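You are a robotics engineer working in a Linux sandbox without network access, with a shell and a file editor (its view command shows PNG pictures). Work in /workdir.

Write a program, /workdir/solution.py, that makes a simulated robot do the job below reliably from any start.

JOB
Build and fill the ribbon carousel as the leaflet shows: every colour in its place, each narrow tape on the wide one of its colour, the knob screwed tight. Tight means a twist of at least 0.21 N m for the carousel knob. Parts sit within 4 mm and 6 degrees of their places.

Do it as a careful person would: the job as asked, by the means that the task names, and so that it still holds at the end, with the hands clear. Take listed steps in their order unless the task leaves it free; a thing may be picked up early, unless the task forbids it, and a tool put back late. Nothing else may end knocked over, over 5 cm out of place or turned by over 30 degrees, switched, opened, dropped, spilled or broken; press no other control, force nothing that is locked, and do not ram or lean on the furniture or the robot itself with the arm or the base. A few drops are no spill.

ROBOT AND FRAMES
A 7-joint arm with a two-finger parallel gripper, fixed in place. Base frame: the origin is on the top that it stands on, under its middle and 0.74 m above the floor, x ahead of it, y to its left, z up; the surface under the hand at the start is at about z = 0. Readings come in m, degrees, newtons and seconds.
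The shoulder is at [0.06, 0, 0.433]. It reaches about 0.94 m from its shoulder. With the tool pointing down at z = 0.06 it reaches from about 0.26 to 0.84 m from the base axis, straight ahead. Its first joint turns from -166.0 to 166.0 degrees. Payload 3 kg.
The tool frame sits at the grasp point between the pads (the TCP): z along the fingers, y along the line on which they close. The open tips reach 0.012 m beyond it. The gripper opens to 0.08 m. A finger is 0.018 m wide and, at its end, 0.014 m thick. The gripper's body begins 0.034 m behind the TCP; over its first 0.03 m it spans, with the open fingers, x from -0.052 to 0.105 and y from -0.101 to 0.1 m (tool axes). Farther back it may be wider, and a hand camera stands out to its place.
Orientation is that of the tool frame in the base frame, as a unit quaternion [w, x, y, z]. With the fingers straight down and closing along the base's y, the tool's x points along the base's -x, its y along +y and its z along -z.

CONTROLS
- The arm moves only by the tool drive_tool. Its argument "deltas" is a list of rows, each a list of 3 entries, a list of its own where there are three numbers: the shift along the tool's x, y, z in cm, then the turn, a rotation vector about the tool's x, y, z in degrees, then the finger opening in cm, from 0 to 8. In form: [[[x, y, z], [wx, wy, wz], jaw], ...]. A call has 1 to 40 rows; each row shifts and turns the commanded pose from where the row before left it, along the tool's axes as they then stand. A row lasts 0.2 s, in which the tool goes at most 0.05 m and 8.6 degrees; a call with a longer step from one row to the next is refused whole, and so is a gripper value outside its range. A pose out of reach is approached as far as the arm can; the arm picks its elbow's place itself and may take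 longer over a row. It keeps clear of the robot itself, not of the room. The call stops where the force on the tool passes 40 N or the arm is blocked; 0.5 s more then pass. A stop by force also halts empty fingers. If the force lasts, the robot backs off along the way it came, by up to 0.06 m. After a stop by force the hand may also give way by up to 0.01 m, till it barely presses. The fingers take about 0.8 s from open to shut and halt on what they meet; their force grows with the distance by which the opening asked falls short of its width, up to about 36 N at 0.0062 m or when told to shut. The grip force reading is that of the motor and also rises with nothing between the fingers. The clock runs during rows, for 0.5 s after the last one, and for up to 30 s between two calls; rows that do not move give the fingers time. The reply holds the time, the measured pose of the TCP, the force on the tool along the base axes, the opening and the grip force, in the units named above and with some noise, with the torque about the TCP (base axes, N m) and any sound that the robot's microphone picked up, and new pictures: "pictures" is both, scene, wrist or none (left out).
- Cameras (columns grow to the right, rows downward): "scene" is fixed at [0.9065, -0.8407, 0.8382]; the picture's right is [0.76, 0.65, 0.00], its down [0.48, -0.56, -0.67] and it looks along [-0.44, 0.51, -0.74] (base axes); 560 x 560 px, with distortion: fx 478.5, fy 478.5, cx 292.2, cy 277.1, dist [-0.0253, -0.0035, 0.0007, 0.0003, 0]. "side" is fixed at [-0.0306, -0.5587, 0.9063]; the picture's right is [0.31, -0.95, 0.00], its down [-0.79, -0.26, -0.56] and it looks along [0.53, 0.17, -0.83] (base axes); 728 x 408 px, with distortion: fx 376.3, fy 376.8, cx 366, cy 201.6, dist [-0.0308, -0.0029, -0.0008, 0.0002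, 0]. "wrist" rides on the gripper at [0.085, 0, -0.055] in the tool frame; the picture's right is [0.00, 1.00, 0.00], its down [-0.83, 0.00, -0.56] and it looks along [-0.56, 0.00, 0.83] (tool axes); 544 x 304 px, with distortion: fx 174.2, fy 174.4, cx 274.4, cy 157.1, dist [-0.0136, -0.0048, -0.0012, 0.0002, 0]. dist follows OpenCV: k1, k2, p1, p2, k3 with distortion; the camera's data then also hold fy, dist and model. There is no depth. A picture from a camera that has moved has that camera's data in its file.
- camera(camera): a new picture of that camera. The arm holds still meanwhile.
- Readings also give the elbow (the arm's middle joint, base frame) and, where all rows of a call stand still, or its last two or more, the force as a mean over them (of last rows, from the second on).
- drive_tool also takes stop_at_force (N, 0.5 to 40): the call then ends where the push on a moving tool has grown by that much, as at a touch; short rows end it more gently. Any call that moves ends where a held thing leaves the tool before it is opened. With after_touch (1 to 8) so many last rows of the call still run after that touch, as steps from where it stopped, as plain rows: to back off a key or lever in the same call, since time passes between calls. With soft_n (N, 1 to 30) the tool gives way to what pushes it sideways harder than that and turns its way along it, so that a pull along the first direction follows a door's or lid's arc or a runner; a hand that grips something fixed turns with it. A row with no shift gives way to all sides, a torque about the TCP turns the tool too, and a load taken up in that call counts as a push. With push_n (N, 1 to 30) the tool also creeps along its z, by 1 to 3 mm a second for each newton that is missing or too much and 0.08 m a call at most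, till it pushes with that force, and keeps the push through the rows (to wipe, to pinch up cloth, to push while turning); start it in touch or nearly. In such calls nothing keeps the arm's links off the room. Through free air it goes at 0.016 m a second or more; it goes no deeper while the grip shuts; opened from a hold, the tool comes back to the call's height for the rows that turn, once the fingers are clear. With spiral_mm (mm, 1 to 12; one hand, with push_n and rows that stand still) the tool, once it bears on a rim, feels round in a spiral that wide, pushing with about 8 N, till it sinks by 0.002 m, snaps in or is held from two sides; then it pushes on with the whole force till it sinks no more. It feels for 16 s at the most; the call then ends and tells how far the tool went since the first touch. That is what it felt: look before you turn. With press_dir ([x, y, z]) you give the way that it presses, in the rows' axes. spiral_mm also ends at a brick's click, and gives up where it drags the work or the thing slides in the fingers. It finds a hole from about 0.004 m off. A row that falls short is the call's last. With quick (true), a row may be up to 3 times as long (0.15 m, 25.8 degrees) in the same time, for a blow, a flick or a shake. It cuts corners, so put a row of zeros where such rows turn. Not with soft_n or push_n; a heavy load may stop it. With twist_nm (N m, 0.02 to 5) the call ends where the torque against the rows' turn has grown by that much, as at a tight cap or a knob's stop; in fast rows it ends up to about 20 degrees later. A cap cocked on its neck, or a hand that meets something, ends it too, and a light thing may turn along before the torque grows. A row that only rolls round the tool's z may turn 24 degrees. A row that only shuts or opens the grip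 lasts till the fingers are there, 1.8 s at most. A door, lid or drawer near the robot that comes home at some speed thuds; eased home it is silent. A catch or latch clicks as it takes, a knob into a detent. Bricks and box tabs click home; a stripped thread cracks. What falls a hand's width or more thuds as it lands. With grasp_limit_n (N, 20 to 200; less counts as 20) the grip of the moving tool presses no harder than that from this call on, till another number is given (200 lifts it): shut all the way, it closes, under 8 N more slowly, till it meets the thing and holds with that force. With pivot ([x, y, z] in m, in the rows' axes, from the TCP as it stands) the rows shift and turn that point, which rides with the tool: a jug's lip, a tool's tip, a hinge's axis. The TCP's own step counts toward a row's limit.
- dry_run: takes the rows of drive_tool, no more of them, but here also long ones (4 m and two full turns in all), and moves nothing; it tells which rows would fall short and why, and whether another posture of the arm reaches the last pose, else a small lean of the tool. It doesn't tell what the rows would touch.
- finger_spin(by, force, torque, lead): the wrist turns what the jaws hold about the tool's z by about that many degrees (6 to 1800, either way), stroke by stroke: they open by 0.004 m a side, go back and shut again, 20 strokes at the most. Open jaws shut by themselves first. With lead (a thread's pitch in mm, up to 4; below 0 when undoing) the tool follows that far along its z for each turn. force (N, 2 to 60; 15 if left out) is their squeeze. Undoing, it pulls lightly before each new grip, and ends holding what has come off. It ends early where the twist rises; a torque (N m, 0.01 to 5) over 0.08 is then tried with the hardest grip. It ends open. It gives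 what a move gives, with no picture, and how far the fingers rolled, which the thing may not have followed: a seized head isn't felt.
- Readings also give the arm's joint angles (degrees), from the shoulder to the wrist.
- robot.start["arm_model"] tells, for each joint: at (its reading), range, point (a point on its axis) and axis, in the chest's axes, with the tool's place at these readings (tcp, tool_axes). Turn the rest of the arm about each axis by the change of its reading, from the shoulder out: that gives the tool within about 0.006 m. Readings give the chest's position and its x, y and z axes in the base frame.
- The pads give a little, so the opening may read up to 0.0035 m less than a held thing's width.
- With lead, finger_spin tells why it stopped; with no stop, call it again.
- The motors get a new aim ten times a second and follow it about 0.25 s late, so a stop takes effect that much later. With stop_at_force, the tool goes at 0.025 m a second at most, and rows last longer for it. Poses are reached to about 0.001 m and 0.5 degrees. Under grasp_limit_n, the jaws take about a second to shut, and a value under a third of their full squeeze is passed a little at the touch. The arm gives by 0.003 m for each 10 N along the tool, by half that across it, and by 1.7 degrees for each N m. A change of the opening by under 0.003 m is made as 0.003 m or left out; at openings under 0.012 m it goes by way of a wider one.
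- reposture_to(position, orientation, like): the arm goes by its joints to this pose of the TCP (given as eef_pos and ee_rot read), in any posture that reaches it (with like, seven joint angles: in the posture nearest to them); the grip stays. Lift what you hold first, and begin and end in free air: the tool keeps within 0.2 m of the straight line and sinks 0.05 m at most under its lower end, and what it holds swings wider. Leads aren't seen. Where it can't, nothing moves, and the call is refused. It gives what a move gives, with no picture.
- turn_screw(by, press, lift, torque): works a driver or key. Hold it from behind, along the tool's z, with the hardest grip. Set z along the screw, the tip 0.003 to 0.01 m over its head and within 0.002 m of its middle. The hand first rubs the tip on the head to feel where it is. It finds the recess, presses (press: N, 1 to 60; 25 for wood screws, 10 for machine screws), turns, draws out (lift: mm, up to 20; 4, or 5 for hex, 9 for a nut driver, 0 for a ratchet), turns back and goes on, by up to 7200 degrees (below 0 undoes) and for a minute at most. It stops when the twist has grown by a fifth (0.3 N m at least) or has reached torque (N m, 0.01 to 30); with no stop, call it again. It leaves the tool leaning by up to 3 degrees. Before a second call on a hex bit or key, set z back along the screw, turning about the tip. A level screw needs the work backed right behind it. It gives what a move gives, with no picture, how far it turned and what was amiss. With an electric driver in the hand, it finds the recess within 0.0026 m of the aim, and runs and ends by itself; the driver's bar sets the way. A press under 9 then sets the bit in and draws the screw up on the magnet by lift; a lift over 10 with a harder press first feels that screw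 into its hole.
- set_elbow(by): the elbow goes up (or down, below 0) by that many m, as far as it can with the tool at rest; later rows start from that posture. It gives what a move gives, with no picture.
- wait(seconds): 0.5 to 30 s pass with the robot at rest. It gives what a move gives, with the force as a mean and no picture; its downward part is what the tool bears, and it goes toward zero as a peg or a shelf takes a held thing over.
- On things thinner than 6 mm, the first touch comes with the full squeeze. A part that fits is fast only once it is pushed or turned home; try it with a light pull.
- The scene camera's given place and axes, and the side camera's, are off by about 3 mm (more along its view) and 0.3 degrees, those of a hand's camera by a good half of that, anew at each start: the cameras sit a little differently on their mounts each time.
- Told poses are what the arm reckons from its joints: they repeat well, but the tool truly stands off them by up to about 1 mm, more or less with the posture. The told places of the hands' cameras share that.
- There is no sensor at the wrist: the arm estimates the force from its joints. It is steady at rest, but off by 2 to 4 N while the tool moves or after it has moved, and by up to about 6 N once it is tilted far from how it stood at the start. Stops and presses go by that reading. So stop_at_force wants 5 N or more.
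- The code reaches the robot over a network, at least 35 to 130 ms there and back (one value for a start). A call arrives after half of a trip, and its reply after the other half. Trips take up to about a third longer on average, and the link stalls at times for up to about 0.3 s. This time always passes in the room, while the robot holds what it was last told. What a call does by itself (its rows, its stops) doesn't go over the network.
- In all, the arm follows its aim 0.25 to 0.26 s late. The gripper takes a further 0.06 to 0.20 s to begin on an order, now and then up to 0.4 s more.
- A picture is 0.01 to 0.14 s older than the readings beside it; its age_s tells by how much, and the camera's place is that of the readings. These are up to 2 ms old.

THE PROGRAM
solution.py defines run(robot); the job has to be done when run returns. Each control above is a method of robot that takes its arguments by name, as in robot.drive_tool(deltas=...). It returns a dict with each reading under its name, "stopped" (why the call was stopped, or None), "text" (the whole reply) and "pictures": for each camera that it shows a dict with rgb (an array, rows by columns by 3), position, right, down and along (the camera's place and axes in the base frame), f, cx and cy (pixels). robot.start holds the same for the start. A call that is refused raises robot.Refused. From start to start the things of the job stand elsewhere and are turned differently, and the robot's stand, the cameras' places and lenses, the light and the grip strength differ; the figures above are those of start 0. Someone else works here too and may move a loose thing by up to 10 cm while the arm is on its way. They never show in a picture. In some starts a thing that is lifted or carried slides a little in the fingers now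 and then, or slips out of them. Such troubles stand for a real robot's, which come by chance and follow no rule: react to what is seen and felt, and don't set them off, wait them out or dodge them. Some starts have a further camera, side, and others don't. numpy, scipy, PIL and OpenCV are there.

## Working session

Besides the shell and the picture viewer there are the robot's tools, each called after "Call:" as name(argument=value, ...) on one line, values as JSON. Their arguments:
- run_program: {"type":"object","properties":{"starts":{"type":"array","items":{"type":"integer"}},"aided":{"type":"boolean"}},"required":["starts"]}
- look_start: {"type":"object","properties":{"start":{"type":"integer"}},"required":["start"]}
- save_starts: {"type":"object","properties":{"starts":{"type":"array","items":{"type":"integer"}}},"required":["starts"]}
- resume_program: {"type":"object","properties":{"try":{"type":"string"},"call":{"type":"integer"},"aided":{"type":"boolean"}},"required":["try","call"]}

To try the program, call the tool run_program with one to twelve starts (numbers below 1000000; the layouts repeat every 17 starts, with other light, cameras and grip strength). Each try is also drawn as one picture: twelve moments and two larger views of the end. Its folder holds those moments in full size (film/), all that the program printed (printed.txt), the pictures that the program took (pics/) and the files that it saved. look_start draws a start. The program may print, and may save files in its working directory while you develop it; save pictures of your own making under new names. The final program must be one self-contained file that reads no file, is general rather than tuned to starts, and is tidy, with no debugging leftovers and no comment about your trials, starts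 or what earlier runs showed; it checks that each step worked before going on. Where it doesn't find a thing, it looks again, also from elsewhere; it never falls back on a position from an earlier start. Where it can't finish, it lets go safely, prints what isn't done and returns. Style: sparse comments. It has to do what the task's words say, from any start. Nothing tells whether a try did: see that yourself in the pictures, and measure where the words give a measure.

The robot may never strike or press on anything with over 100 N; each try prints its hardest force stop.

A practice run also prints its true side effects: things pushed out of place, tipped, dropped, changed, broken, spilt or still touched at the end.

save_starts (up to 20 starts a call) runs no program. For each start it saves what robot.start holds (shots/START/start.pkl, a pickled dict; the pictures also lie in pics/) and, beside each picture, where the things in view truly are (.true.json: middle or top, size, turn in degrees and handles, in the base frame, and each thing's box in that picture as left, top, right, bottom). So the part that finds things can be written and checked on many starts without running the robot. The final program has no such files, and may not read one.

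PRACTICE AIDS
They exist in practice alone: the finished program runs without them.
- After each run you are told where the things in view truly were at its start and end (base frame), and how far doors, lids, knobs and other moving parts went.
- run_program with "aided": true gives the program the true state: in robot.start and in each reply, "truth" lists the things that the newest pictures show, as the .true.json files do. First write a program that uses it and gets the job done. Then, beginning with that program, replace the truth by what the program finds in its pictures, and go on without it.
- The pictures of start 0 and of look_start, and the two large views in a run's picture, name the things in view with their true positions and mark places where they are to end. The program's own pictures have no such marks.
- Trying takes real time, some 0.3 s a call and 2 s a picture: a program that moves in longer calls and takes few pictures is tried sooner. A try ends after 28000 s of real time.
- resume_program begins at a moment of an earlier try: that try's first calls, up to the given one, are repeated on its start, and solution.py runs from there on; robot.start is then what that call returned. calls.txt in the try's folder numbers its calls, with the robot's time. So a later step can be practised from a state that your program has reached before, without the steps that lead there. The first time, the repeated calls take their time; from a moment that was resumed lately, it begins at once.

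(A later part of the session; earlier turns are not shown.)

```bash
cd /workdir && cat src/a_head.py && cat src/c_world.py
```

```text
"""Builds and fills the ribbon carousel: dowels, spools, deck, tapes, sleeve and knob."""
import copy
import math
from collections import namedtuple
from functools import cached_property
from itertools import groupby

import cv2
import numpy as np
from scipy.optimize import linear_sum_assignment
from scipy.sparse.csgraph import dijkstra
from scipy.spatial.transform import Rotation

MM = 0.001
X, Y, Z = np.eye(3)
MAT_TOP = 0.009


class Trouble(Exception):
    """A step did not work."""


class HemmedIn(Trouble):
    """The hand has no way to a part."""


# ---------------------------------------------------------------- geometry

def unit(v):
    return v / (np.linalg.norm(v, axis=-1, keepdims=True) + 1e-12)


def turn(vector):
    """Rotation matrix of a rotation vector in degrees."""
    return Rotation.from_rotvec(np.asarray(vector, float), degrees=True).as_matrix()


def rotvec(R):
    return Rotation.from_matrix(R).as_rotvec(degrees=True)


def angle(a, b):
    return math.degrees(math.acos(np.clip(unit(a) @ unit(b), -1, 1)))


def bearing(v):
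    return math.degrees(math.atan2(v[1], v[0]))


def swing(a, b):
    """Shortest rotation that takes direction a to b."""
    axis = np.cross(a, b)
    if np.linalg.norm(axis) < 1e-9:
        axis = np.cross(a, X if abs(a[0]) < 0.9 else Y)
    return turn(unit(axis) * angle(a, b))


def circle(radius, z, count, start=0.0):
    a = start + np.arange(count) * 2 * np.pi / count
    return np.c_[radius * np.cos(a), radius * np.sin(a), np.full(count, z)]


def lattice(*ranges):
    return np.stack(np.meshgrid(*ranges, indexing="ij"), -1).reshape(-1, len(ranges))


def span(half, step):
    n = int(half / step)
    return np.arange(-n, n + 1) * step


def ramp(value, low, high):
    return np.clip((value - low) / (high - low), 0, 1)


class Pose:
    def __init__(self, p=(0, 0, 0), R=np.eye(3)):
        self.p, self.R = np.array(p, float), np.array(R, float)

    def __call__(self, points):
        return np.asarray(points) @ self.R.T + self.p

    def __matmul__(self, other):
        return Pose(self(other.p), self.R @ other.R)

    def local(self, points):
        return (np.asarray(points) - self.p) @ self.R

    def inverse(self):
        return Pose(-self.p @ self.R, self.R.T)

    def shifted(self, by):
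        return Pose(self.p + by, self.R)

    @property
    def axis(self):
        return self.R[:, 2]


def alike(a, b, shift, spin):
    return np.linalg.norm(a.p - b.p) < shift and np.linalg.norm(rotvec(a.R @ b.R.T)) < spin


# ---------------------------------------------------------------- shapes

class Lathe:
    """A turned body, in mm: its outline as (radius, height) from the foot up."""

    def __init__(self, outline, bore=0.0, at=(0, 0), soft=(), marks=()):
        self.r, self.z = np.array(outline, float).T * MM
        self.bore, self.at = bore * MM, np.array([at[0], at[1], 0]) * MM
        self.soft, self.top, self.broad = soft, self.z[-1], self.r[-1] > 0.02
        self.marks = [np.array(m, float) * MM for m in marks]
        if bore:
            self.marks += [np.array([0, 0, self.bore, z]) for z in self.z[[0, -1]]]

    def holds(self, points, margin):
        r = np.hypot(points[..., 0] - self.at[0], points[..., 1] - self.at[1])
        z = points[..., 2]
        solid = (r < np.interp(z, self.z, self.r) - margin) & (z > self.z[0] + margin) & (z < self.z[-1] - margin)
        return solid & (r > self.bore + margin) if self.bore else solid

    def distance(self, points):
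        side = np.hypot(points[..., 0] - self.at[0], points[..., 1] - self.at[1]) - self.r.max()
        over = np.maximum(points[..., 2] - self.z[-1], self.z[0] - points[..., 2])
        return np.hypot(np.maximum(side, 0), np.maximum(over, 0)) + np.minimum(np.maximum(side, over), 0)

    def skin(self):
        rings = [(np.interp(z, self.z, self.r), z) for z in np.linspace(*self.z[[0, -1]], 2 + int(np.ptp(self.z) / 0.008))]
        rings += [(r, self.z[-1]) for r in np.arange(self.r[-1] - 0.008, 0, -0.008)]
        return np.vstack([circle(r, z, int(np.clip(r / MM, 8, 72))) for r, z in rings]) + self.at

    def edges(self, eye, step):
        """Points and tangents of the rims and limbs that an eye at that place would see as lines."""
        eye = eye - self.at
        normals = np.c_[np.r_[0, np.diff(self.z), 0], np.r_[-1, -np.diff(self.r), 1]]
        points, tangents = [], []
        rings = [(0, 0, r, z) for r, z in zip(self.r, self.z)] + self.marks
        for i, (x, y, r, z) in enumerate(rings):
            out = circle(1, 0, int(np.clip(2 * np.pi * r / step, 10, 90)))
            ring = out * r + (x, y, z)
            if i in self.soft:
                facing = [((out * nr + Z * nz) * (eye - ring)).sum(1) for nr, nz in normals[i:i + 2]]
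                keep = facing[0] * facing[1] < 0
                out, ring = out[keep], ring[keep]
            points.append(ring)
            tangents.append(np.c_[-out[:, 1], out[:, 0], out[:, 2]])
        for r0, r1, z0, z1 in zip(self.r, self.r[1:], self.z, self.z[1:]):
            cos = (r0 + (r1 - r0) / max(z1 - z0, 1e-6) * (eye[2] - z0)) / (math.hypot(*eye[:2]) + 1e-9)
            if z1 - z0 < 0.5 * MM or abs(cos) >= 1:
                continue
            count = max(1, round((z1 - z0) / step))
            for a in math.atan2(eye[1], eye[0]) + np.array([1, -1]) * math.acos(cos):
                out = np.array([math.cos(a), math.sin(a), 0])
                along = out * (r1 - r0) + Z * (z1 - z0)
                points.append(out * r0 + Z * z0 + np.outer((np.arange(count) + 0.5) / count, along))
                tangents.append(np.tile(unit(along), (count, 1)))
        return np.vstack(points) + self.at, np.vstack(tangents)


class Block:
    """A box between two corners, in mm."""

    def __init__(self, low, high):
        self.low, self.high = np.array(low) * MM, np.array(high) * MM
        self.top, self.broad = self.high[2], True
        self.levels = [self.high[2]] + [self.low[2]] * (high[2] - low[2] > 10)

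    def holds(self, points, margin):
        return ((points > self.low + margin) & (points < self.high - margin)).all(-1)

    def distance(self, points):
        out = np.maximum(self.low - points, points - self.high)
        return np.linalg.norm(np.maximum(out, 0), axis=-1) + np.minimum(out.max(-1), 0)

    def skin(self):
        step = max(0.006, (self.high - self.low).max() / 32)
        xs, ys = (np.linspace(a, b, 2 + int((b - a) / step)) for a, b in zip(self.low[:2], self.high[:2]))
        return lattice(xs, ys, self.high[2:])

    def edges(self, eye, step):
        points, tangents = [], []
        for k in (0, 1):
            ranges = [(self.low[0], self.high[0]), (self.low[1], self.high[1]), self.levels]
            ranges[k] = np.arange(self.low[k] + step / 2, self.high[k], 2 * step)
            points.append(lattice(*ranges))
            tangents.append(np.tile(np.eye(3)[k], (len(points[-1]), 1)))
        return np.vstack(points), np.vstack(tangents)


class Shape:
    """Bodies about the foot of an upright axis; they are painted outside the radius `plain` (mm)."""

    def __init__(self, bodies, radius, height, plain=0.0):
        self.bodies = bodies
        self.radius, self.height, self.plain = radius * MM, height * MM, plain * MM
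        self.middle = Z * self.height / 2
        self.size = math.hypot(self.radius, self.height / 2)

    def holds(self, points, margin=0.0):
        return np.any([body.holds(points, margin) for body in self.bodies], axis=0)

    def distance(self, points):
        return np.min([body.distance(points) for body in self.bodies], axis=0)

    @cached_property
    def skin(self):
        return np.vstack([body.skin() for body in self.bodies])

    def edges(self, eye, step):
        parts = [body.edges(eye, step) for body in self.bodies]
        return np.vstack([p for p, _ in parts]), np.vstack([t for _, t in parts])

    def resting(self, place, R, floor):
        """The pose, turned by R, whose middle is over `place` and which touches the floor."""
        cos = R[2, 2]
        sin = math.sqrt(max(0.0, 1 - cos * cos))
        lathe = self.bodies[0]
        lowest = (lathe.z * cos - lathe.r * sin).min() if isinstance(lathe, Lathe) else 0.0
        middle = R @ self.middle
        return Pose([place[0] - middle[0], place[1] - middle[1], floor - lowest], R)


HOLES = circle(62, 0, 4)[:, :2]
PEGS = circle(54, 0, 4, np.pi / 4)[:, :2]
RACK_HOLES = np.outer((-67.5, -22.5, 22.5, 67.5), X) * MM

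DISC = Lathe([(92.5, 9), (92.5, 21)], soft=(0,), marks=[(x, y, 4.25, 21) for x, y in HOLES])
BASE = Shape([DISC, Lathe([(12, 21), (12, 53)]), Lathe([(4, 53), (4, 132), (2.4, 135)], soft=(1,))], 92.5, 135)
DECK = Shape([Lathe([(80, 0), (80, 5.5)], soft=(0,), marks=[(x, y, 5.5, 5.5) for x, y in HOLES]),
              Lathe([(10.9, 5.5), (10.9, 35)], bore=4.5)]
             + [Lathe([(14.4, 5.5), (14.4, 47.3), (12, 50.9)], at=at, soft=(1,)) for at in PEGS], 80, 51)
DOWEL = Shape([Lathe([(3.2, 0), (4.8, 2.5), (4.8, 55.5), (3.2, 58)], soft=(1, 2))], 5, 58)
SPOOL = Shape([Lathe([(26, 0), (26, 26)], bore=5.5, marks=[(0, 0, 14.2, 0), (0, 0, 14.2, 26)])], 26, 26, plain=14.2)
WIDE = Shape([Lathe([(22, 0), (22, 25)], bore=15)], 22, 25, plain=17)
NARROW = Shape([Lathe([(22, 0), (22, 15)], bore=15)], 22, 15, plain=17)
SLEEVE = Shape([Lathe([(11, 0), (11, 33.8)], bore=4.4)], 11, 33.8, plain=5)
KNOB = Shape([Lathe([(9, 0), (9, 15.2), (13.6, 15.3), (15.6, 19), (15.6, 30.6), (12.5, 33.2), (6.2, 35)],
                    soft=range(1, 7))], 15.6, 35)
RACK = Shape([Block((-80, -13, 0), (80, 13, 16))] + [Lathe([(5.4, 15.8), (5.4, 16)], at=at / MM) for at in RACK_HOLES], 81, 16)
MAT = Shape([Block((-380, -225, -9), (380, 105, 0))], 440, 0)


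# ---------------------------------------------------------------- the kit

class Part:
    """A loose part: `seat` is its foot in the carousel base's axes (mm), `grip` the height it is taken at,
    `entry` how far over its seat it first meets its pin or hole."""

    def __init__(self, name, shape, paint, seat, grip, entry, width=None):
        self.name, self.shape, self.paint = name, shape, paint
        self.seat, self.grip, self.entry = np.array(seat) * MM, grip * MM, entry * MM
        self.width = width * MM if width else 2 * shape.radius
        self.pose = self.last = None
        self.blanks = []
        self.racked, self.mounted, self.tight = shape is DOWEL, False, shape is not KNOB

    @property
    def reversible(self):
        return self.shape not in (DECK, KNOB)

    def miss(self):
        """Notes that the part is not where it was believed to be."""
        self.last = self.pose(self.shape.middle) if self.pose else self.last
        self.pose = None
        self.blanks.append(self.last)


def leaflet_parts():
    """The leaflet's steps in order. Seen from its reader, x runs to the right and y away."""
    spools = dict(zip(("red", "purple", "orange", "teal"), HOLES))
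    tapes = dict(zip(("pink", "blue", "yellow", "green"), PEGS))
    return ([Part(f"dowel {i + 1}", DOWEL, "wood", (*at, 6), 38, 15) for i, at in enumerate(HOLES)]
            + [Part(f"{c} spool", SPOOL, c, (*spools[c], 21), 15, 43) for c in ("teal", "orange", "purple", "red")]
            + [Part("deck", DECK, "wood", (0, 0, 53.6), 27, 81.5, width=22)]
            + [Part(f"{name} {c} tape", shape, c, (*tapes[c], z), grip, 104.6 - z)
               for name, shape, z, grip in (("wide", WIDE, 59.5, 16), ("narrow", NARROW, 84.5, 14.2))
               for c in ("green", "yellow", "blue", "pink")]
            + [Part("sleeve", SLEEVE, "white", (0, 0, 89), 24, 46),
               Part("knob", KNOB, "brown", (0, 0, 123), 24.5, 12)])


def joined(pieces, like):
    """One shape from (shape, offset) pairs."""
    bodies = []
    for shape, offset in pieces:
        for body in map(copy.copy, shape.bodies):
            if isinstance(body, Lathe):
                body.at, body.z = body.at + (*offset[:2], 0), body.z + offset[2]
                body.marks = [mark + (0, 0, 0, offset[2]) for mark in body.marks]
            bodies.append(body)
    return Shape(bodies, like.radius / MM, like.height / MM)


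LEAFLET = Shape([Block((-210, -297, -6), (210, 0, 0))], 370, 0)
LEAFLET_INK = [(x, y) for x in (-150, -50, 50, 150) for y in (-78, -168)] + [(-100, -245), (100, -250)]
LABEL = Block((-362, -215, 0), (-252, -190, 40))
STAND = Shape([Block((-200, -150, 0), (152, 250, 102)), Lathe([(85, 100), (85, 330)], at=(60, 0))], 320, 330)


def upright(shape, place, floor, heading=0.0):
    return shape.resting(place, turn(Z * heading), floor)


def level(pose):
    """The pose laid flat on the mat."""
    return Pose((*pose.p[:2], MAT_TOP), turn(Z * bearing(pose.R[:, 0])))


def best(found, otherwise=None):
    """The (score, pose) with the highest score."""
    return max(found, key=lambda item: item[0], default=(0.0, otherwise))


def peaks(image, count, spacing):
    top = (image >= cv2.dilate(image, np.ones((spacing, spacing), np.uint8))) & (image > 0.02)
    rows, columns = np.nonzero(top)
    order = np.argsort(-image[rows, columns])[:count]
    return list(zip(rows[order], columns[order]))


class Bench:
    """What is believed to stand where."""

    def __init__(self):
        self.parts = leaflet_parts()
        self.base = self.mat = self.rack = self.leaflet = None

    def find_base(self, view):
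        """Finds the white disc together with the mat around it."""
        disc = Shape([Lathe([(92.5, 9), (92.5, 21)], soft=(0,))], 92.5, 21)
        tiles = [upright(disc, place, MAT_TOP) for place in lattice(span(0.9, 0.08), span(0.9, 0.08))
                 if 0.2 < np.linalg.norm(place) < 0.9]
        found = []
        for _, pose in scan(disc, None, tiles, [view], 0.042, 0.003)[:4]:
            pose = fit(disc, pose, [view], UPRIGHT)
            mats = [Pose(pose.p, turn(Z * heading)) for heading in range(0, 360, 2)]
            score, mat = best(scan(MAT, None, mats, [view], 0.03, 0.005), mats[0])
            mat = fit(MAT, mat, [view], UPRIGHT, reaches=(5, 3, 2, 2))
            found.append((min(rate(disc, None, pose, [view]) or 0, 2 * score), pose, mat))
        score, pose, mat = max(found, key=lambda item: item[0], default=(0, None, None))
        if score > 0.3:
            self.mat, self.base = level(mat), level(Pose(pose.p, mat.R))
        return score > 0.3

    def find_mat(self, views):
        self.mat = level(fit(MAT, self.mat, views, UPRIGHT, self.things(), reaches=(12, 8, 5, 3, 2, 2)))

    def find_leaflet(self, views):
        """Finds the leaflet by its pictures; it leans back behind the mat."""
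        lean = turn(X * 63)
        ink = np.c_[np.array(LEAFLET_INK) * MM, np.zeros(len(LEAFLET_INK))]
        blots = (ink[:, None] + circle(0.012, 0, 6)).reshape(-1, 3)
        paper = (ink[:, None] + X * np.array([[-0.043], [0.043]])).reshape(-1, 3)
        shifts = lattice(span(0.2, 0.005), 0.17 + span(0.06, 0.004), [-MAT_TOP]) @ self.mat.R.T + self.mat.p
        found = []
        for view in views:
< truncated lines 358-369 >
....045, 0.08)]))
        colours = np.vstack([view.read(view.rgb, view.project(spots)[None])[0] for view in views])
        colours = colours[(colours.max(1) < 252) & (colours.mean(1) > 60)]
        if len(colours) < 6:
            return np.ones(3)
        return np.median(colours.mean(1, keepdims=True) / colours * (1.01, 1.0, 0.98), axis=0)

    def overhang(self, points):
        """How far points lie outside the mat (below 0: inside)."""
        mat, local = MAT.bodies[0], self.mat.local(points)[..., :2]
        return np.maximum(mat.low[:2] - local, local - mat.high[:2]).max(-1)

    def floor(self, points):
        """Height of the table, the mat or the highest broad thing under each point."""
        floor = MAT_TOP * (self.overhang(points) < 0)
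        for shape, pose in self.things(fixed=True):
            local = pose.local(points) * (1, 1, 0)
            for body in shape.bodies:
                if body.broad:
                    floor = np.maximum(floor, (pose.p[2] + body.top) * (body.distance(local + Z * (body.top - MM)) < 0))
        return floor

    def stances(self, shape, place, lying=False):
        """The ways in which a shape can rest about a place."""
        floors = set(self.floor(place + np.vstack([circle(0.011, 0, 8), 0 * Z])).round(4))
        if lying:
            sides = [turn(Z * heading) @ turn(Y * (80 if shape is KNOB else 90))
                     for heading in range(0, 360 if shape is KNOB else 180, 10 if shape is DOWEL else 15)]
            return [shape.resting(place, R, z) for z in floors for R in sides]
        if shape is DOWEL:
            floors |= {z - 0.0155 for z in floors if z > 2 * MAT_TOP}
        headings = range(0, 90, 8) if shape is DECK else [0]
        poses = [upright(shape, place, z, heading) for z in floors for heading in headings]
        beyond = self.overhang(place)
        if 0.02 < shape.radius < 0.03 and -0.012 < beyond < shape.radius + 0.005:
            out = unit(self.overhang(place + 1e-4 * np.eye(3)) - beyond)
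            poses.append(shape.resting(place, turn(np.cross(Z, out) * 18), 0.0))
        return poses

    def spots(self, shape, paint, views, count, near=None, lying=False):
        """Places where the views show a blob of the paint, about the shape's size, that no known thing explains."""
        step = 0.004
        xs, ys = span(0.56, step), np.arange(-0.264, 0.29, step)
        grid = self.mat(lattice(xs, ys, [0.0])).reshape(len(xs), len(ys), 3)
        grid[..., 2] = self.floor(grid) + (0.004 if shape is DECK else shape.radius if lying else 0.6 * shape.height)
        size = min(max(shape.radius, 0.008), 0.05) / step
        total, weights = 0.0, 0.5
        for view in views:
            pixels = view.project(grid)
            table = view.uncovered([(LEAFLET, self.leaflet), (STAND, Pose())])
            free = view.free(paint) * table
            tint = view.read(view.paint(paint) * free, pixels)
            tint = cv2.GaussianBlur(tint, (0, 0), 0.6 * size, borderType=cv2.BORDER_CONSTANT)
            flanks = [np.roll(tint, k, (0, 1)) + np.roll(tint, -k, (0, 1))
                      for k in np.int32(np.round(circle(2.2 * size, 0, 12)[:6, :2]))]
            blobs = tint - (np.min if shape is DOWEL else np.max)(flanks, axis=0) / 2
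            if shape in (SLEEVE, KNOB):
                clutter = view.read(view.clutter() * view.free(None) * table, pixels)
                blobs = np.maximum(blobs, 0) + 0.3 * cv2.GaussianBlur(clutter, (0, 0), size)
            weight = view.read(free, pixels) * np.minimum(view.f[0] / 500 / np.linalg.norm(grid - view.camera.p, axis=2), 2)
            total, weights = total + weight * blobs, weights + weight
        blobs = np.float32(total / weights) * (self.overhang(grid) < 0.15)
        if near is not None:
            blobs[np.linalg.norm(grid[..., :2] - near[:2], axis=-1) > 0.2] = 0
        places = [grid[i] for i in peaks(blobs, count, 2 * int(size) + 3)]
        return places + (list(self.rack(RACK_HOLES)) if shape is DOWEL and self.rack else [])

    def sighting(self, shape, paint, views, stances, half=0.014, slack=None):
        """The best pose that comes of fitting some stances to the nearest views, with its score."""
        middle = stances[0](shape.middle)
        others = [thing for thing in self.things() if np.linalg.norm(thing[1].p - middle) < 0.25]
        views = [view for view in views if view.hand and view.frames(view.project(middle), -5)]
        views = sorted(views, key=lambda view: np.linalg.norm(view.camera.p - middle))[:3]
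        found = []
        for _, pose in scan(shape, paint, stances, views, half, max(0.002, half / 20), others)[:2]:
            pose = fit(shape, pose, views, slack or (UPRIGHT if pose.axis[2] > 0.999 else TILTED), others, (2.5, 1.5, 1.5))
            score = (rate(shape, paint, pose, views, others) or 0.0) * self.trust(shape, pose, others)
            found.append((score, self.bedded(shape, pose)))
        return best(found, stances[0])

    def bedded(self, shape, pose):
        """The pose, raised if the thing seems to reach into what it lies on."""
        middle = pose(shape.middle)
        sunk = self.floor(middle) + shape.radius - middle[2]
        return pose.shifted(Z * sunk) if abs(pose.axis[2]) < 0.1 and 0 < sunk < 0.003 else pose

    def trust(self, shape, pose, others):
        """Less than 1 inside other things, and on the mat's white label."""
        trust = 1.0
        if shape is SLEEVE and LABEL.distance(self.mat.local(pose(shape.middle))) < 0.008:
            trust = 0.75 if abs(pose.axis[2]) > 0.6 else 0.4
        waist = pose(np.vstack([circle(shape.radius * 0.9, shape.height * share, 16) for share in (0.35, 0.5, 0.65)]))
        inside = np.any([other.holds(at.local(waist), 1.5 * MM) for other, at in others] + [waist[:, 2] < -2 * MM], axis=0)
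        return trust * (1 - 0.7 * ramp(inside.mean(), 0.05, 0.3) * (len(shape.bodies) == 1))

    def leaning(self, shape, paint, views, pose):
        """The best sighting about a pose for a thing that leans on another, or on the mat's edge."""
        middle = pose(shape.middle)
        gaps = [other.distance(at.local(middle)) for other, at in self.things()] + [abs(self.overhang(middle))]
        if min(gaps) > shape.size + 0.004:
            return 0.0, pose
        turns = [turn(way) @ pose.R for tilt in (20, 40) for way in circle(tilt, 0, 8)] + [pose.R]
        stances = [Pose(middle + Z * rise - R @ shape.middle, R) for R in turns for rise in (0.002, 0.01)]
        score, pose = self.sighting(shape, paint, views, stances, 0.01, LOOSE)
        return score - 0.05, pose

    def sightings(self, part, views, near=None, toppled=False):
        """Where a part may be; less likely where it was sought in vain. If it may have toppled, it may lie or lean."""
        shape, paint = part.shape, part.paint
        half = 0.05 if shape is DECK else 0.022 if shape is DOWEL else 0.014
        found = [self.sighting(shape, paint, views, self.stances(shape, place, lying), half)
                 for lying in ((False, True) if toppled and shape is not DECK else (False,))
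                 for place in self.spots(shape, paint, views, 8 if shape in (SLEEVE, KNOB) else 3, near, lying)]
        if toppled and best(found)[0] < SURE:
            found += [self.leaning(shape, paint, views, pose) for _, pose in sorted(found, key=lambda item: -item[0])[:3]]
        return [(score * 0.6 ** sum(np.linalg.norm(pose(shape.middle) - place) < 0.02 for place in part.blanks), pose)
                for score, pose in found]

    def find_rack(self, views, near=None):
        """Finds the rack with the dowels that still stand in it; it is tried first where it was."""
        dowels = [(part, at) for part, at in zip(self.parts, RACK_HOLES) if part.racked]
        shape = joined([(RACK, (0, 0, 0))] + [(DOWEL, at) for _, at in dowels], RACK)
        before, self.rack = self.rack, None
        for part, _ in dowels:
            part.pose = None
        score, pose = best([self.sighting(shape, None, views, [before], half) for half in (0.0, 0.014) if before])
        if score < CLEAR:
            headings = bearing((before or self.mat).R[:, 0]) + span(31, 6)
            views = [view.besides(self.things()) for view in views]
            score, pose = best([self.sighting(shape, "wood", views, [upright(shape, place, MAT_TOP, h) for h in headings], 0.04)
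                                for place in self.spots(RACK, "wood", views, 3, near)])
        debug("  rack", score, before and pose and (pose.p - before.p) * 1000)
        if score > CLEAR:
            self.rack = level(pose)
            for part, at in dowels:
                part.pose = self.rack @ Pose(at)

    def refit(self, part, views, half=0.016):
        """Fits a part near where it is believed to be; its place is forgotten if it isn't there."""
        if part.racked:
            return self.find_rack(views, part.pose.p)
        shape, paint = part.shape, part.paint
        if shape is DOWEL and max(view.patches(shape, part.pose, self.things(part))[2] for view in views) < 0.55:
            return debug("  hidden")
        before, part.pose, part.last = part.pose, None, part.pose(shape.middle)
        views = [view.besides([thing for thing in self.things() if np.linalg.norm(thing[1].p - before.p) < 0.15])
                 for view in views]
        score, pose = best([self.sighting(shape, paint, views, [before], within, UPRIGHT) for within in (0.0, half)])
        found = [(score + 0.02, pose), self.sighting(shape, paint, views, self.stances(shape, part.last), half)]
        if best(found)[0] < GOOD and shape is not DECK:
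            found.append(self.sighting(shape, paint, views, self.stances(shape, part.last, lying=True), half + 0.004))
        if FAINT < best(found)[0] < SURE:
            score, pose = self.leaning(shape, paint, views, before)
            found.append(((score - 0.03) * (score > GOOD + 0.05), pose))
        score, pose = best(found)
        debug("  spot", part.name, score, (pose.p - before.p) * 1000, pose.p, angle(pose.axis, Z))
        if score > (FAINT if np.linalg.norm(pose(shape.middle) - part.last) < 0.004 else CLEAR):
            part.pose = pose

    def review(self, target, views):
        """Checks the neighbours of a part, lest one of them has been moved into the fingers' way."""
        for part in self.parts:
            if part is target or not part.pose or part.racked or np.linalg.norm(part.pose.p - target.pose.p) > 0.16:
                continue
            score, share = views[0].match(part.shape, part.paint, part.pose, others=self.things(part))
            if share > 0.8 and score[0] < FAINT:
                self.refit(part, views)
                if part.pose is None:
                    self.share_out([part], views, FAIR, part.last)

    def tell_twins(self, part, views):
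        """If the tape in sight is the other one of its colour, the two trade places."""
        twin = next((p for p in self.parts if p.paint == part.paint and p is not part and not p.mounted), None)
        if part.shape in (WIDE, NARROW) and twin:
            before, part.pose = part.pose, None
            lying = abs(before.axis[2]) < 0.6
            own, other = (self.sighting(p.shape, p.paint, views, self.stances(p.shape, before(part.shape.middle), lying))
                          for p in (part, twin))
            debug("  twins", own[0], other[0])
            part.pose, twin.pose = (twin.pose, other[1]) if other[0] > own[0] + 0.03 else (before, twin.pose)

    def share_out(self, parts, views, least, near=None, toppled=False):
        """Gives the things seen to the parts that they resemble most."""
        views = [view.besides(self.things()) for view in views]
        places, table = [], {}
        for i, part in enumerate(parts):
            for score, pose in self.sightings(part, views, near, toppled):
                middle = pose(part.shape.middle)[:2]
                j = next((j for j, at in enumerate(places) if np.linalg.norm(at - middle) < 0.025), len(places))
                if j == len(places):
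                    places.append(middle)
                table[i, j] = best([table.get((i, j), (0.0, None)), (score, pose)])
        scores = np.zeros((len(parts), len(places)))
        for key, (score, _) in table.items():
            scores[key] = score
        for i, j in zip(*linear_sum_assignment(-np.where(scores > least, scores, 0))):
            if scores[i, j] < 0.6: debug("stock", parts[i].name, np.sort(scores[i])[::-1][:3].round(2), scores[i, j])
            if scores[i, j] > least:
                parts[i].pose = table[i, j][1]

    def take_stock(self, views, least):
        """Looks for all things whose places aren't known, the big ones first; true if none is missing."""
        missing = [part for part in self.parts if not (part.mounted or part.pose or part.racked)]
        for shapes in ([DECK], [SPOOL, WIDE, NARROW], [RACK], [KNOB, SLEEVE]):
            if RACK in shapes and self.rack is None:
                self.find_rack(views)
            self.share_out([part for part in missing if part.shape in shapes], views, least, toppled=KNOB in shapes)
        return all(part.pose or part.mounted for part in self.parts)

    def seat(self, part):
        return Pose(self.base(part.seat), self.base.R)

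    def on_pin(self, part, views):
        """Fits a part on its seat or, if it isn't clearly there, anywhere up its pin."""
        others, found = self.things(fixed=True), []
        for lift in np.arange(0, part.entry + 0.005, 0.003 if part.shape is KNOB else 0.006):
            pose = fit(part.shape, self.seat(part).shifted(Z * lift), views, Slack((0.5, 0.5, 1), (0.5, 0.5, 0.5)), others)
            found.append((rate(part.shape, part.paint, pose, views, others) or 0.0, pose))
            if found[0][0] > GOOD and part.shape is not KNOB:
                break
        return best(found)

    def over_seat(self, part, place, within):
        return np.linalg.norm((place - self.seat(part).p)[:2]) < within

    def carousel(self):
        return joined([(BASE, (0, 0, 0))] + [(part.shape, part.seat) for part in self.parts if part.mounted], BASE)

    def things(self, *without, fixed=False):
        """The carousel, the rack and, unless only the fixed are asked for, the loose parts, as (shape, pose)."""
        things = [(self.carousel(), self.base)] + ([(RACK, self.rack)] if self.rack else [])
        loose = [part for part in self.parts if part.pose and not part.mounted and part not in without]
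        return things + ([] if fixed else [(part.shape, part.pose) for part in loose])

    def cloud(self, *without, near=None):
        """Points on the outside of all things but the given parts."""
        things = self.things(*without) + [(LEAFLET, self.leaflet), (STAND, Pose())]
        points = np.vstack([pose(shape.skin) for shape, pose in things])
        return points if near is None else points[np.linalg.norm(points - near, axis=1) < 0.36]
```

```bash
cd /workdir && cat src/f_job.py
```

```text
# ---------------------------------------------------------------- the job

THREAD = 0.0085
PITCH = 1.25
TIGHT = 0.21


class Job:
    def __init__(self, robot):
        self.robot, self.arm, self.bench = robot, Arm(robot), Bench()
        self.planner = Planner(self.bench, self.arm)
        self.held = self.origin = None

    def travel(self, plan):
        """Goes to where a plan begins. A way that fails is retraced, and its goal shunned from then on."""
        arm = self.arm
        if plan is None:
            raise Trouble("no pose of the arm serves")
        route = self.planner.route(plan.joints, self.held) or []
        poses = [arm.chain.forward(joints)[0] for joints in route[:-1]] + [plan.ready]
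        debug("route", len(route), np.array([p.p for p in poses]).round(3).tolist(), plan.joints.round())
        for pose, joints in zip(poses, route):
            before = arm.pose, arm.joints
            arrived = arm.swing_to(pose, joints)
            self.check_hold()
            if not arrived:
                arm.swing_to(*before)
                break
        if not (route and arm.at(plan.ready)):
            self.planner.shunned.append(plan.ready)
            raise Trouble("the arm did not get through")

    def check_hold(self):
        if self.held and self.arm.opening < self.held.width - 0.005:
            raise Trouble(f"the {self.held.part.name} left the fingers")

    def view_from(self, place, heading):
        for _ in range(3):
            try:
                self.travel(self.planner.vantage(place, heading))
                break
            except Trouble:
                self.arm.move(self.arm.aim.shifted(Z * 0.03), stop_at_force=10)
        return self.arm.look()

    def find_kit(self):
        """Finds the base, the mat and the leaflet, swinging the arm out of the way if it hides them."""
        arm, pictures = self.arm, self.robot.start["pictures"]
        azimuth = bearing(arm.pose.p - arm.chain.shoulder)
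        for heading in (azimuth, 0, -55, 55, None):
            for view in map(View, pictures.values()):
                if self.bench.find_base(view):
                    self.bench.find_leaflet([view])
                    return
            if heading is not None:
                arm.move(arm.aim.shifted(Z * (0.45 - arm.aim.p[2])))
                pose = tool_down(turn(Z * heading) @ (0.45, 0, 0.45), heading + 180)
                arm.swing_to(pose, arm.chain.solve(pose))
                pictures = {name: self.robot.camera(camera=name)["pictures"][name] for name in pictures}
        raise Trouble("the carousel's base is not to be seen")

    def calibrate(self):
        """Looks at the base from three sides, which tells its place and how the wrist camera sits."""
        arm, bench = self.arm, self.bench
        azimuth = bearing(bench.base.p - arm.chain.shoulder)
        rough, views = bench.base, []
        for side in (110, -150, -30):
            views.append(self.view_from(bench.base.p + Z * 0.19, azimuth + side))
            _, pose = best(scan(BASE, None, [bench.base], views[-1:], 0.045, 0.003), bench.base)
            bench.base = level(fit(BASE, pose, views[-1:], UPRIGHT))
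        arm.mount, bench.base = calibrate(BASE, bench.base, views)
        arm.gain = bench.white_balance([view.correct(arm.mount, arm.gain) for view in views])
        views = [view.correct(arm.mount, arm.gain) for view in views]
        bench.mat, bench.leaflet = (pose.shifted((bench.base.p - rough.p) * (1, 1, 0)) for pose in (bench.mat, bench.leaflet))
        debug("calibrated", arm.mount.p * 1000, rotvec(arm.mount.R), bench.base.p, (bench.base.p - rough.p) * 1000,
              [round(rate(BASE, None, bench.base, [v]), 2) for v in views], arm.gain)
        return views

    def survey(self, close=False):
        """Pictures of the whole mat; the close ones look from its other side."""
        mat = self.bench.mat
        if close:
            return [self.view_from(mat((x, y, 0.16)), bearing(mat.R[:, 1]))
                    for y, way in ((-0.17, 1), (0.0, -1)) for x in way * span(0.37, 0.18)]
        return [self.view_from(mat((x, -0.13, 0.22)), bearing(-mat.R[:, 1])) for x in (-0.24, 0, 0.24)]

    def look_around(self, place):
        """Pictures of a place from three sides."""
        azimuth = bearing(place - self.arm.chain.shoulder)
        height = 0.14 + self.bench.floor(place) / 2
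        return [self.view_from(np.r_[place[:2], height], azimuth + side) for side in (190, 80, -30)]

    def search(self, part, views):
        """Looks for a part that isn't where it was: in the views at hand, around its last place, then everywhere."""
        bench = self.bench
        if part.last is not None and not part.racked:
            if views:
                bench.share_out([part], views, GOOD, part.last)
            if part.pose is None:
                views = self.look_around(part.last)
                keep_survey(views, self, part)
                bench.share_out([part], views, 0.4, part.last, toppled=True)
        for close in (False, True):
            if part.pose is None:
                views = views + self.survey(close)
                keep_survey(views, self, part)
                if part.racked:
                    bench.find_rack(views)
                else:
                    bench.share_out([part], views, FAINT if close else CLEAR, toppled=True)
        if part.pose is None:
            part.blanks = []
            raise Trouble(f"the {part.name} is not to be seen")

    def pick(self, part):
        """Takes a part and lifts it clear. It is looked at from two heights, lest it has been moved."""
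        arm, bench = self.arm, self.bench
        plan, views = None, []
        for _ in range(10):
            if part.pose is None:
                self.search(part, views)
                views = []
            plan = self.planner.grasp(part, plan and plan.tool)
            if plan is None:
                raise HemmedIn(f"no way to take the {part.name}")
            debug(" grasp", part.name, plan.cost, plan.tool.axis.round(2), bearing(plan.tool.R[:, 0]))
            jaw = in_hand(part, plan.tool).width + PLAY
            if abs(arm.jaw - jaw) > MM:
                arm.grip(jaw)
            if not views or not arm.at(plan.ready, 0.012, 15):
                self.travel(plan)
                views = [arm.look()]
                keep(part, "far", views[-1], self)
                bench.refit(part, views)
                if part.pose:
                    bench.review(part, views)
                    bench.tell_twins(part, views)
                else:
                    part.miss()
                    self.planner.shunned.append(plan.ready)
                continue
            before = part.pose(part.shape.middle)
            self.approach(plan, plan.tool.shifted(-plan.tool.axis * 0.03))
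            views = [arm.look()]
            keep(part, "near", views[-1], self)
            bench.refit(part, views, 0.006)
            if part.pose and np.linalg.norm(part.pose(part.shape.middle) - before) < 0.004:
                tool = plan.tool.shifted(part.pose(part.shape.middle) - before)
                self.approach(plan, tool.shifted(-tool.axis * 0.022), tool)
                self.origin = plan._replace(tool=tool, target=part.pose)
                return self.close_on(part, tool)
            arm.move(plan.ready)
            views = [arm.look()]
            if part.pose:
                bench.refit(part, views)
            else:
                self.planner.shunned.append(plan.ready)
        raise Trouble(f"the {part.name} does not keep still")

    def go(self, *goals, **options):
        arrived = self.arm.move(*goals, **options)
        self.check_hold()
        if not arrived:
            raise Trouble("the hand was held up")

    def approach(self, plan, *goals):
        if not (self.arm.move(*goals, stop_at_force=8) or self.arm.at(goals[-1], 2.5 * MM)):
            self.planner.shunned.append(plan.ready)
            raise Trouble("the hand was held up")

    def close_on(self, part, tool):
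        arm = self.arm
        self.held = in_hand(part, arm.pose)
        arm.grip(0)
        debug("  closed", arm.opening, part.width, self.held.pose.p * 1000)
        if abs(arm.opening - self.held.width + 0.001) > 0.004:
            self.held, part.racked = None, False
            part.miss()
            raise Trouble(f"the fingers did not close on the {part.name}")
        if part.shape is KNOB and self.bench.over_seat(part, part.pose.p, 0.003):
            return
        cloud = self.bench.cloud(part)
        pin = cloud[np.linalg.norm((cloud - part.pose.p)[:, :2], axis=1) < part.shape.radius + 0.004, 2]
        rise = 0.012 + max(pin.max(initial=0) - part.pose.p[2], 0)
        part.pose, part.racked = None, False
        self.go(tool.shifted(Z * rise), tool.shifted(Z * rise - tool.axis * max(STAND_OFF - rise, 0.002)))
        mishap(self, part)

    def sight_held(self, view):
        """Measures how the held part sits in the fingers; it may have slid down or, more rarely, swung."""
        part, tool = self.held.part, view.hand.pose
        shape, before = part.shape, tool @ self.held.pose
        paint = part.paint if shape is DOWEL else None
        guesses = []
        for slide, pitch in lattice(np.arange(0, 0.025, 0.0015), (0, -10, 10, -20, 20)):
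            pose = (tool @ Pose(R=turn(Y * pitch)) @ self.held.pose).shifted(-Z * slide)
            doubt = 0.03 * (slide > 0) + slide + abs(pitch) * (0.012 if shape is DOWEL else 0.005)
            guesses.append((view.match(shape, paint, pose, blur=1.0)[0][0] - doubt, doubt, pose))
        found = []
        for _, doubt, pose in [(0, 0, before)] + sorted(guesses, key=lambda item: -item[0])[:3]:
            slack = Slack((0.3, 0.2, 3) if doubt else (1, 0.2, 0.4), (0.1, 0.5, 1 if shape is DECK else 0.01), tool.R)
            pose = fit(shape, pose, [view], slack, reaches=(4, 3, 2, 1.5, 1.5))
            found.append(((rate(shape, paint, pose, [view]) or 0.0) - doubt, pose))
        score, pose = best(found)
        debug("  held", score, (pose(shape.middle) - before(shape.middle)) @ tool.R * 1000, rotvec(pose.R @ before.R.T) @ tool.R)
        if score > FAINT:
            self.held = Held(part, tool.inverse() @ pose)

    def sight_carousel(self, view):
        """Finds the carousel again, near its last place or farther off; true if it was seen."""
        bench = self.bench
        others = [(self.held.part.shape, view.hand.pose @ self.held.pose)] if self.held else []
        shape = bench.carousel()

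        def tried(pose):
            pose = level(fit(shape, pose, [view], Slack((2, 2, 0.01), (0.01, 0.01, 0.5)), others))
            return rate(shape, None, pose, [view], others) or 0.0, pose

        score, pose = tried(bench.base)
        if score < FAIR:
            guesses = [Pose(bench.base.p + shift, turn(Z * spin) @ bench.base.R)
                       for shift in lattice(span(0.11, 0.035), span(0.11, 0.035), [0.0]) for spin in (-24, -12, 0, 12, 24)]
            found = scan(shape, None, guesses, [view], 0.018, 0.002, others)[:4]
            found = [tried(tried(guess)[1]) for _, guess in found]
            score, pose = best([(score, pose)] + [item for item in found if item[0] > max(FAIR, score + 0.1)])
        debug("  base", score, (pose.p - bench.base.p) * 1000, rotvec(pose.R @ bench.base.R.T)[2])
        if score > FAINT:
            bench.base = pose
        return score > FAINT

    def hover(self, part):
        """Brings the held part over its seat; gives the pose of the tool that seats it, or None if none does."""
        arm, bench = self.arm, self.bench
        plan = None
        for _ in range(5):
            first = plan is None
            plan = self.planner.berth(self.held, bench.seat(part), part.entry, plan and plan.tool)
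            if plan is None:
                return None
            if not first and arm.at(plan.ready, 0.008, 6):
                return plan.tool
            debug(" berth", plan.cost, bearing(plan.tool.R[:, 0]))
            self.travel(plan)
            view = arm.look()
            keep(part, "over", view, self)
            self.sight_held(view)
            if part.shape is not DECK and not self.sight_carousel(view):
                raise Trouble("the carousel is not to be seen")
        raise Trouble(f"the {part.name} does not keep still in the fingers")

    def lower(self, part, tool):
        """Lowers the held part, feeling for the way on wherever it bears early; true if it is on its pin or in its hole."""
        arm = self.arm
        rest, play = (THREAD, 0.002) if part.shape is KNOB else (fall(self.held), 0.004)
        self.go(tool.shifted(Z * (part.entry + 0.006)))
        for _ in range(4):
            arm.move(arm.aim.shifted(Z * (tool.p[2] + rest - 0.003 - arm.aim.p[2])), pace=0.003, stop_at_force=7)
            self.check_hold()
            gap = arm.pose.p[2] - tool.p[2]
            debug("  gap", (arm.pose.p - tool.p) * 1000, rest * 1000)
            if gap > rest + play:
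                arm.feel_in(2 if part.shape is DECK else 8)
                self.check_hold()
            if not rest + play < arm.pose.p[2] - tool.p[2] < gap - 0.002:
                break
        debug("  gap", (arm.pose.p - tool.p) * 1000, rest * 1000)
        return arm.pose.p[2] - tool.p[2] < max(part.entry - 0.005, rest + 0.005)

    def let_go(self, opening):
        self.held = None
        self.arm.grip(opening)
        self.go(self.arm.aim.shifted(Z * 0.05))

    def mount(self, part):
        """Puts the held part in its place, or on the mat if it can't go there from this hold."""
        if part.pose:
            # The knob was taken on its rod and may be on its thread, so it was not lifted.
            return self.finish(part, self.arm.aim.shifted(self.bench.seat(part).p - part.pose.p))
        for _ in range(3):
            tool = self.hover(part)
            if tool is None:
                break
            if self.lower(part, tool):
                return self.finish(part, tool)
            self.go(self.arm.aim.shifted(Z * 0.015))
        self.park()

    def finish(self, part, tool):
        part.pose, part.last = None, self.bench.seat(part).p
        if part.shape is KNOB:
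            self.screw(part, tool)
        self.let_go(part.width + 0.008)
        self.inspect(part)

    def inspect(self, part):
        """Sees whether a part that was let go sits on its seat; in doubt, from several sides."""
        bench, view = self.bench, self.arm.look()
        keep(part, "after", view, self)
        if part.shape is not DECK:
            self.sight_carousel(view)
        seat = bench.seat(part)
        score, pose = bench.on_pin(part, [view])
        debug("  after", score, (pose.p - seat.p) * 1000, angle(pose.axis, Z))
        if score < FAIR or np.linalg.norm(pose.p - seat.p) > 0.0035:
            views = self.look_around(seat.p)
            keep_survey(views, self, part)
            score, pose = bench.on_pin(part, views)
            debug("  after", score, (pose.p - seat.p) * 1000, angle(pose.axis, Z))
        part.mounted = score > CLEAR and np.linalg.norm(pose.p - seat.p) < 0.0035 and part.tight
        part.pose, part.last = pose if score > CLEAR and not part.mounted else None, seat.p

    def park(self):
        """Puts the held part on a free spot of the mat, or else back where it was."""
        arm, part = self.arm, self.held.part
        plan = self.planner.parking(self.held) or self.origin
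        self.travel(plan)
        self.sight_held(arm.look())
        floor, lowest = (pose(part.shape.skin)[:, 2].min() for pose in (plan.target, plan.tool @ self.held.pose))
        tool = plan.tool.shifted(Z * (floor - lowest))
        self.go(tool.shifted(Z * 0.02))
        arm.move(tool.shifted(-Z * 0.001), pace=0.003, stop_at_force=6)
        self.check_hold()
        part.pose = plan.target
        self.let_go(self.held.width + PLAY)

    def screw(self, knob, tool):
        """Runs the knob down its thread and tightens it; `tool` holds it when it is down."""
        arm, bench = self.arm, self.bench
        self.held, turning = None, 720
        for _ in range(10):
            resisted = arm.spin(turning, math.copysign(PITCH, turning))
            if turning < 0:
                turning = 720
                continue
            arm.grip(knob.width + PLAY)
            view = arm.look()
            keep(knob, "spun", view, self)
            score, pose = bench.on_pin(knob, [view])
            height = (pose.p - bench.seat(knob).p)[2]
            debug("  spun", resisted, score, height * 1000, arm.pose.p - tool.p)
            if score < FAINT:
                raise Trouble("the knob has not taken its thread")
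            self.go(Pose((*arm.pose.p[:2], tool.p[2] + height), arm.pose.R))
            if resisted and height < 0.003:
                break
            turning = -540 if resisted else 720
        else:
            raise Trouble("the knob does not run down its thread")
        # The arm recoils from a twist stop, so the last stroke has none: there the limited grip slips instead.
        knob.tight = any(arm.wring(torque) for torque in TIGHT * np.array([1.3, 1.15, 1.05, 1.05]))
        debug("  tight", knob.tight)
        arm.wring(None)

    def recover(self, part):
        """Backs off after a mishap. A part that is still held stays so; else the scene is looked at anew."""
        arm = self.arm
        if self.held:
            part = self.held.part
            if arm.opening > self.held.width - 0.005:
                arm.move(arm.aim.shifted(Z * 0.02))
                return
            part.last = (arm.pose @ self.held.pose)(part.shape.middle)
        self.held = None
        arm.grip(max(arm.opening, part.width + PLAY))
        arm.move(arm.aim.shifted(-arm.aim.axis * 0.05))
        if part.pose:
            self.bench.refit(part, [arm.look()])
        elif part.last is not None and self.bench.over_seat(part, part.last, 0.03):
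            self.inspect(part)

    def make_room(self, part):
        """Moves a neighbour away from a part, if it is the neighbours that keep the hand from it; true if so."""
        gaps = {other: np.linalg.norm(other.pose.p - part.pose.p) - other.shape.radius
                for other in self.bench.parts if other.pose and other is not part and not (other.racked or other.mounted)}
        others = sorted((other for other in gaps if gaps[other] < 0.1), key=gaps.get)
        if others and self.planner.grasp(part, despite=others):
            for other in filter(self.planner.grasp, others):
                self.pick(other)
                self.park()
                return True
        return False

    def doubt(self, part):
        """Looks well at a part that can't be taken; unless it is plain to see, it is sought anew."""
        bench, views = self.bench, self.look_around(part.pose.p)
        bench.refit(part, views)
        if part.pose and not part.racked and (rate(part.shape, part.paint, part.pose, views, bench.things(part)) or 0) < GOOD:
            part.miss()

    def fit_part(self, part, patient):
        """Mounts a part, beginning anew after each mishap. One that is hemmed in waits for its turn, if patient."""
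        for _ in range(6):
            try:
                if self.held and self.held.part is not part:
                    self.park()
                try:
                    if not self.held:
                        checkpoint(self, part.name)
                        self.pick(part)
                    self.mount(part)
                except HemmedIn:
                    debug("HEMMED", part.name, part.pose.p, part.pose.axis)
                    if patient:
                        return
                    if not self.make_room(part):
                        self.doubt(part)
            except Trouble as trouble:
                print(f"{part.name}: {trouble}; trying again")
                debug("TROUBLE", trouble, self.arm.pose.p, self.arm.opening)
                self.recover(part)
            if part.mounted:
                return

    def build(self):
        if not resume(self):
            self.find_kit()
            views = self.calibrate() + self.survey()
            keep_survey(views, self)
            self.bench.find_mat(views)
            if not self.bench.take_stock(views, 0.4):
                views += self.survey(close=True)
                keep_survey(views, self)
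                self.bench.take_stock(views, FAINT)
        for step in [list(parts) for _, parts in groupby(self.bench.parts, lambda part: part.shape)]:
            if step[0].name == STOP_AFTER: return debug("halt")
            for patient in (True, False, False):
                for part in step:
                    if not part.mounted:
                        self.fit_part(part, patient)
            if not all(part.mounted for part in step):
                raise Trouble("a step of the leaflet could not be finished")

    def withdraw(self):
        """Sets down what is still held and lifts the hand clear."""
        arm = self.arm
        if self.held:
            try:
                self.park()
            except Trouble:
                arm.move(arm.aim.shifted(-Z * arm.aim.p[2]), stop_at_force=6)
                arm.grip(arm.opening + 0.01)
        arm.move(arm.aim.shifted(Z * 0.06))


def run(robot):
    job = Job(robot := Counted(robot))
    try:
        job.build()
    except Trouble as trouble:
        print(f"Stopped: {trouble}.")
    checkpoint(job, "end")
    job.withdraw()
    undone = [part.name for part in job.bench.parts if not part.mounted]
    print(f"Not done: {', '.join(undone)}." if undone else "The carousel is built and its knob is tight.")
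```

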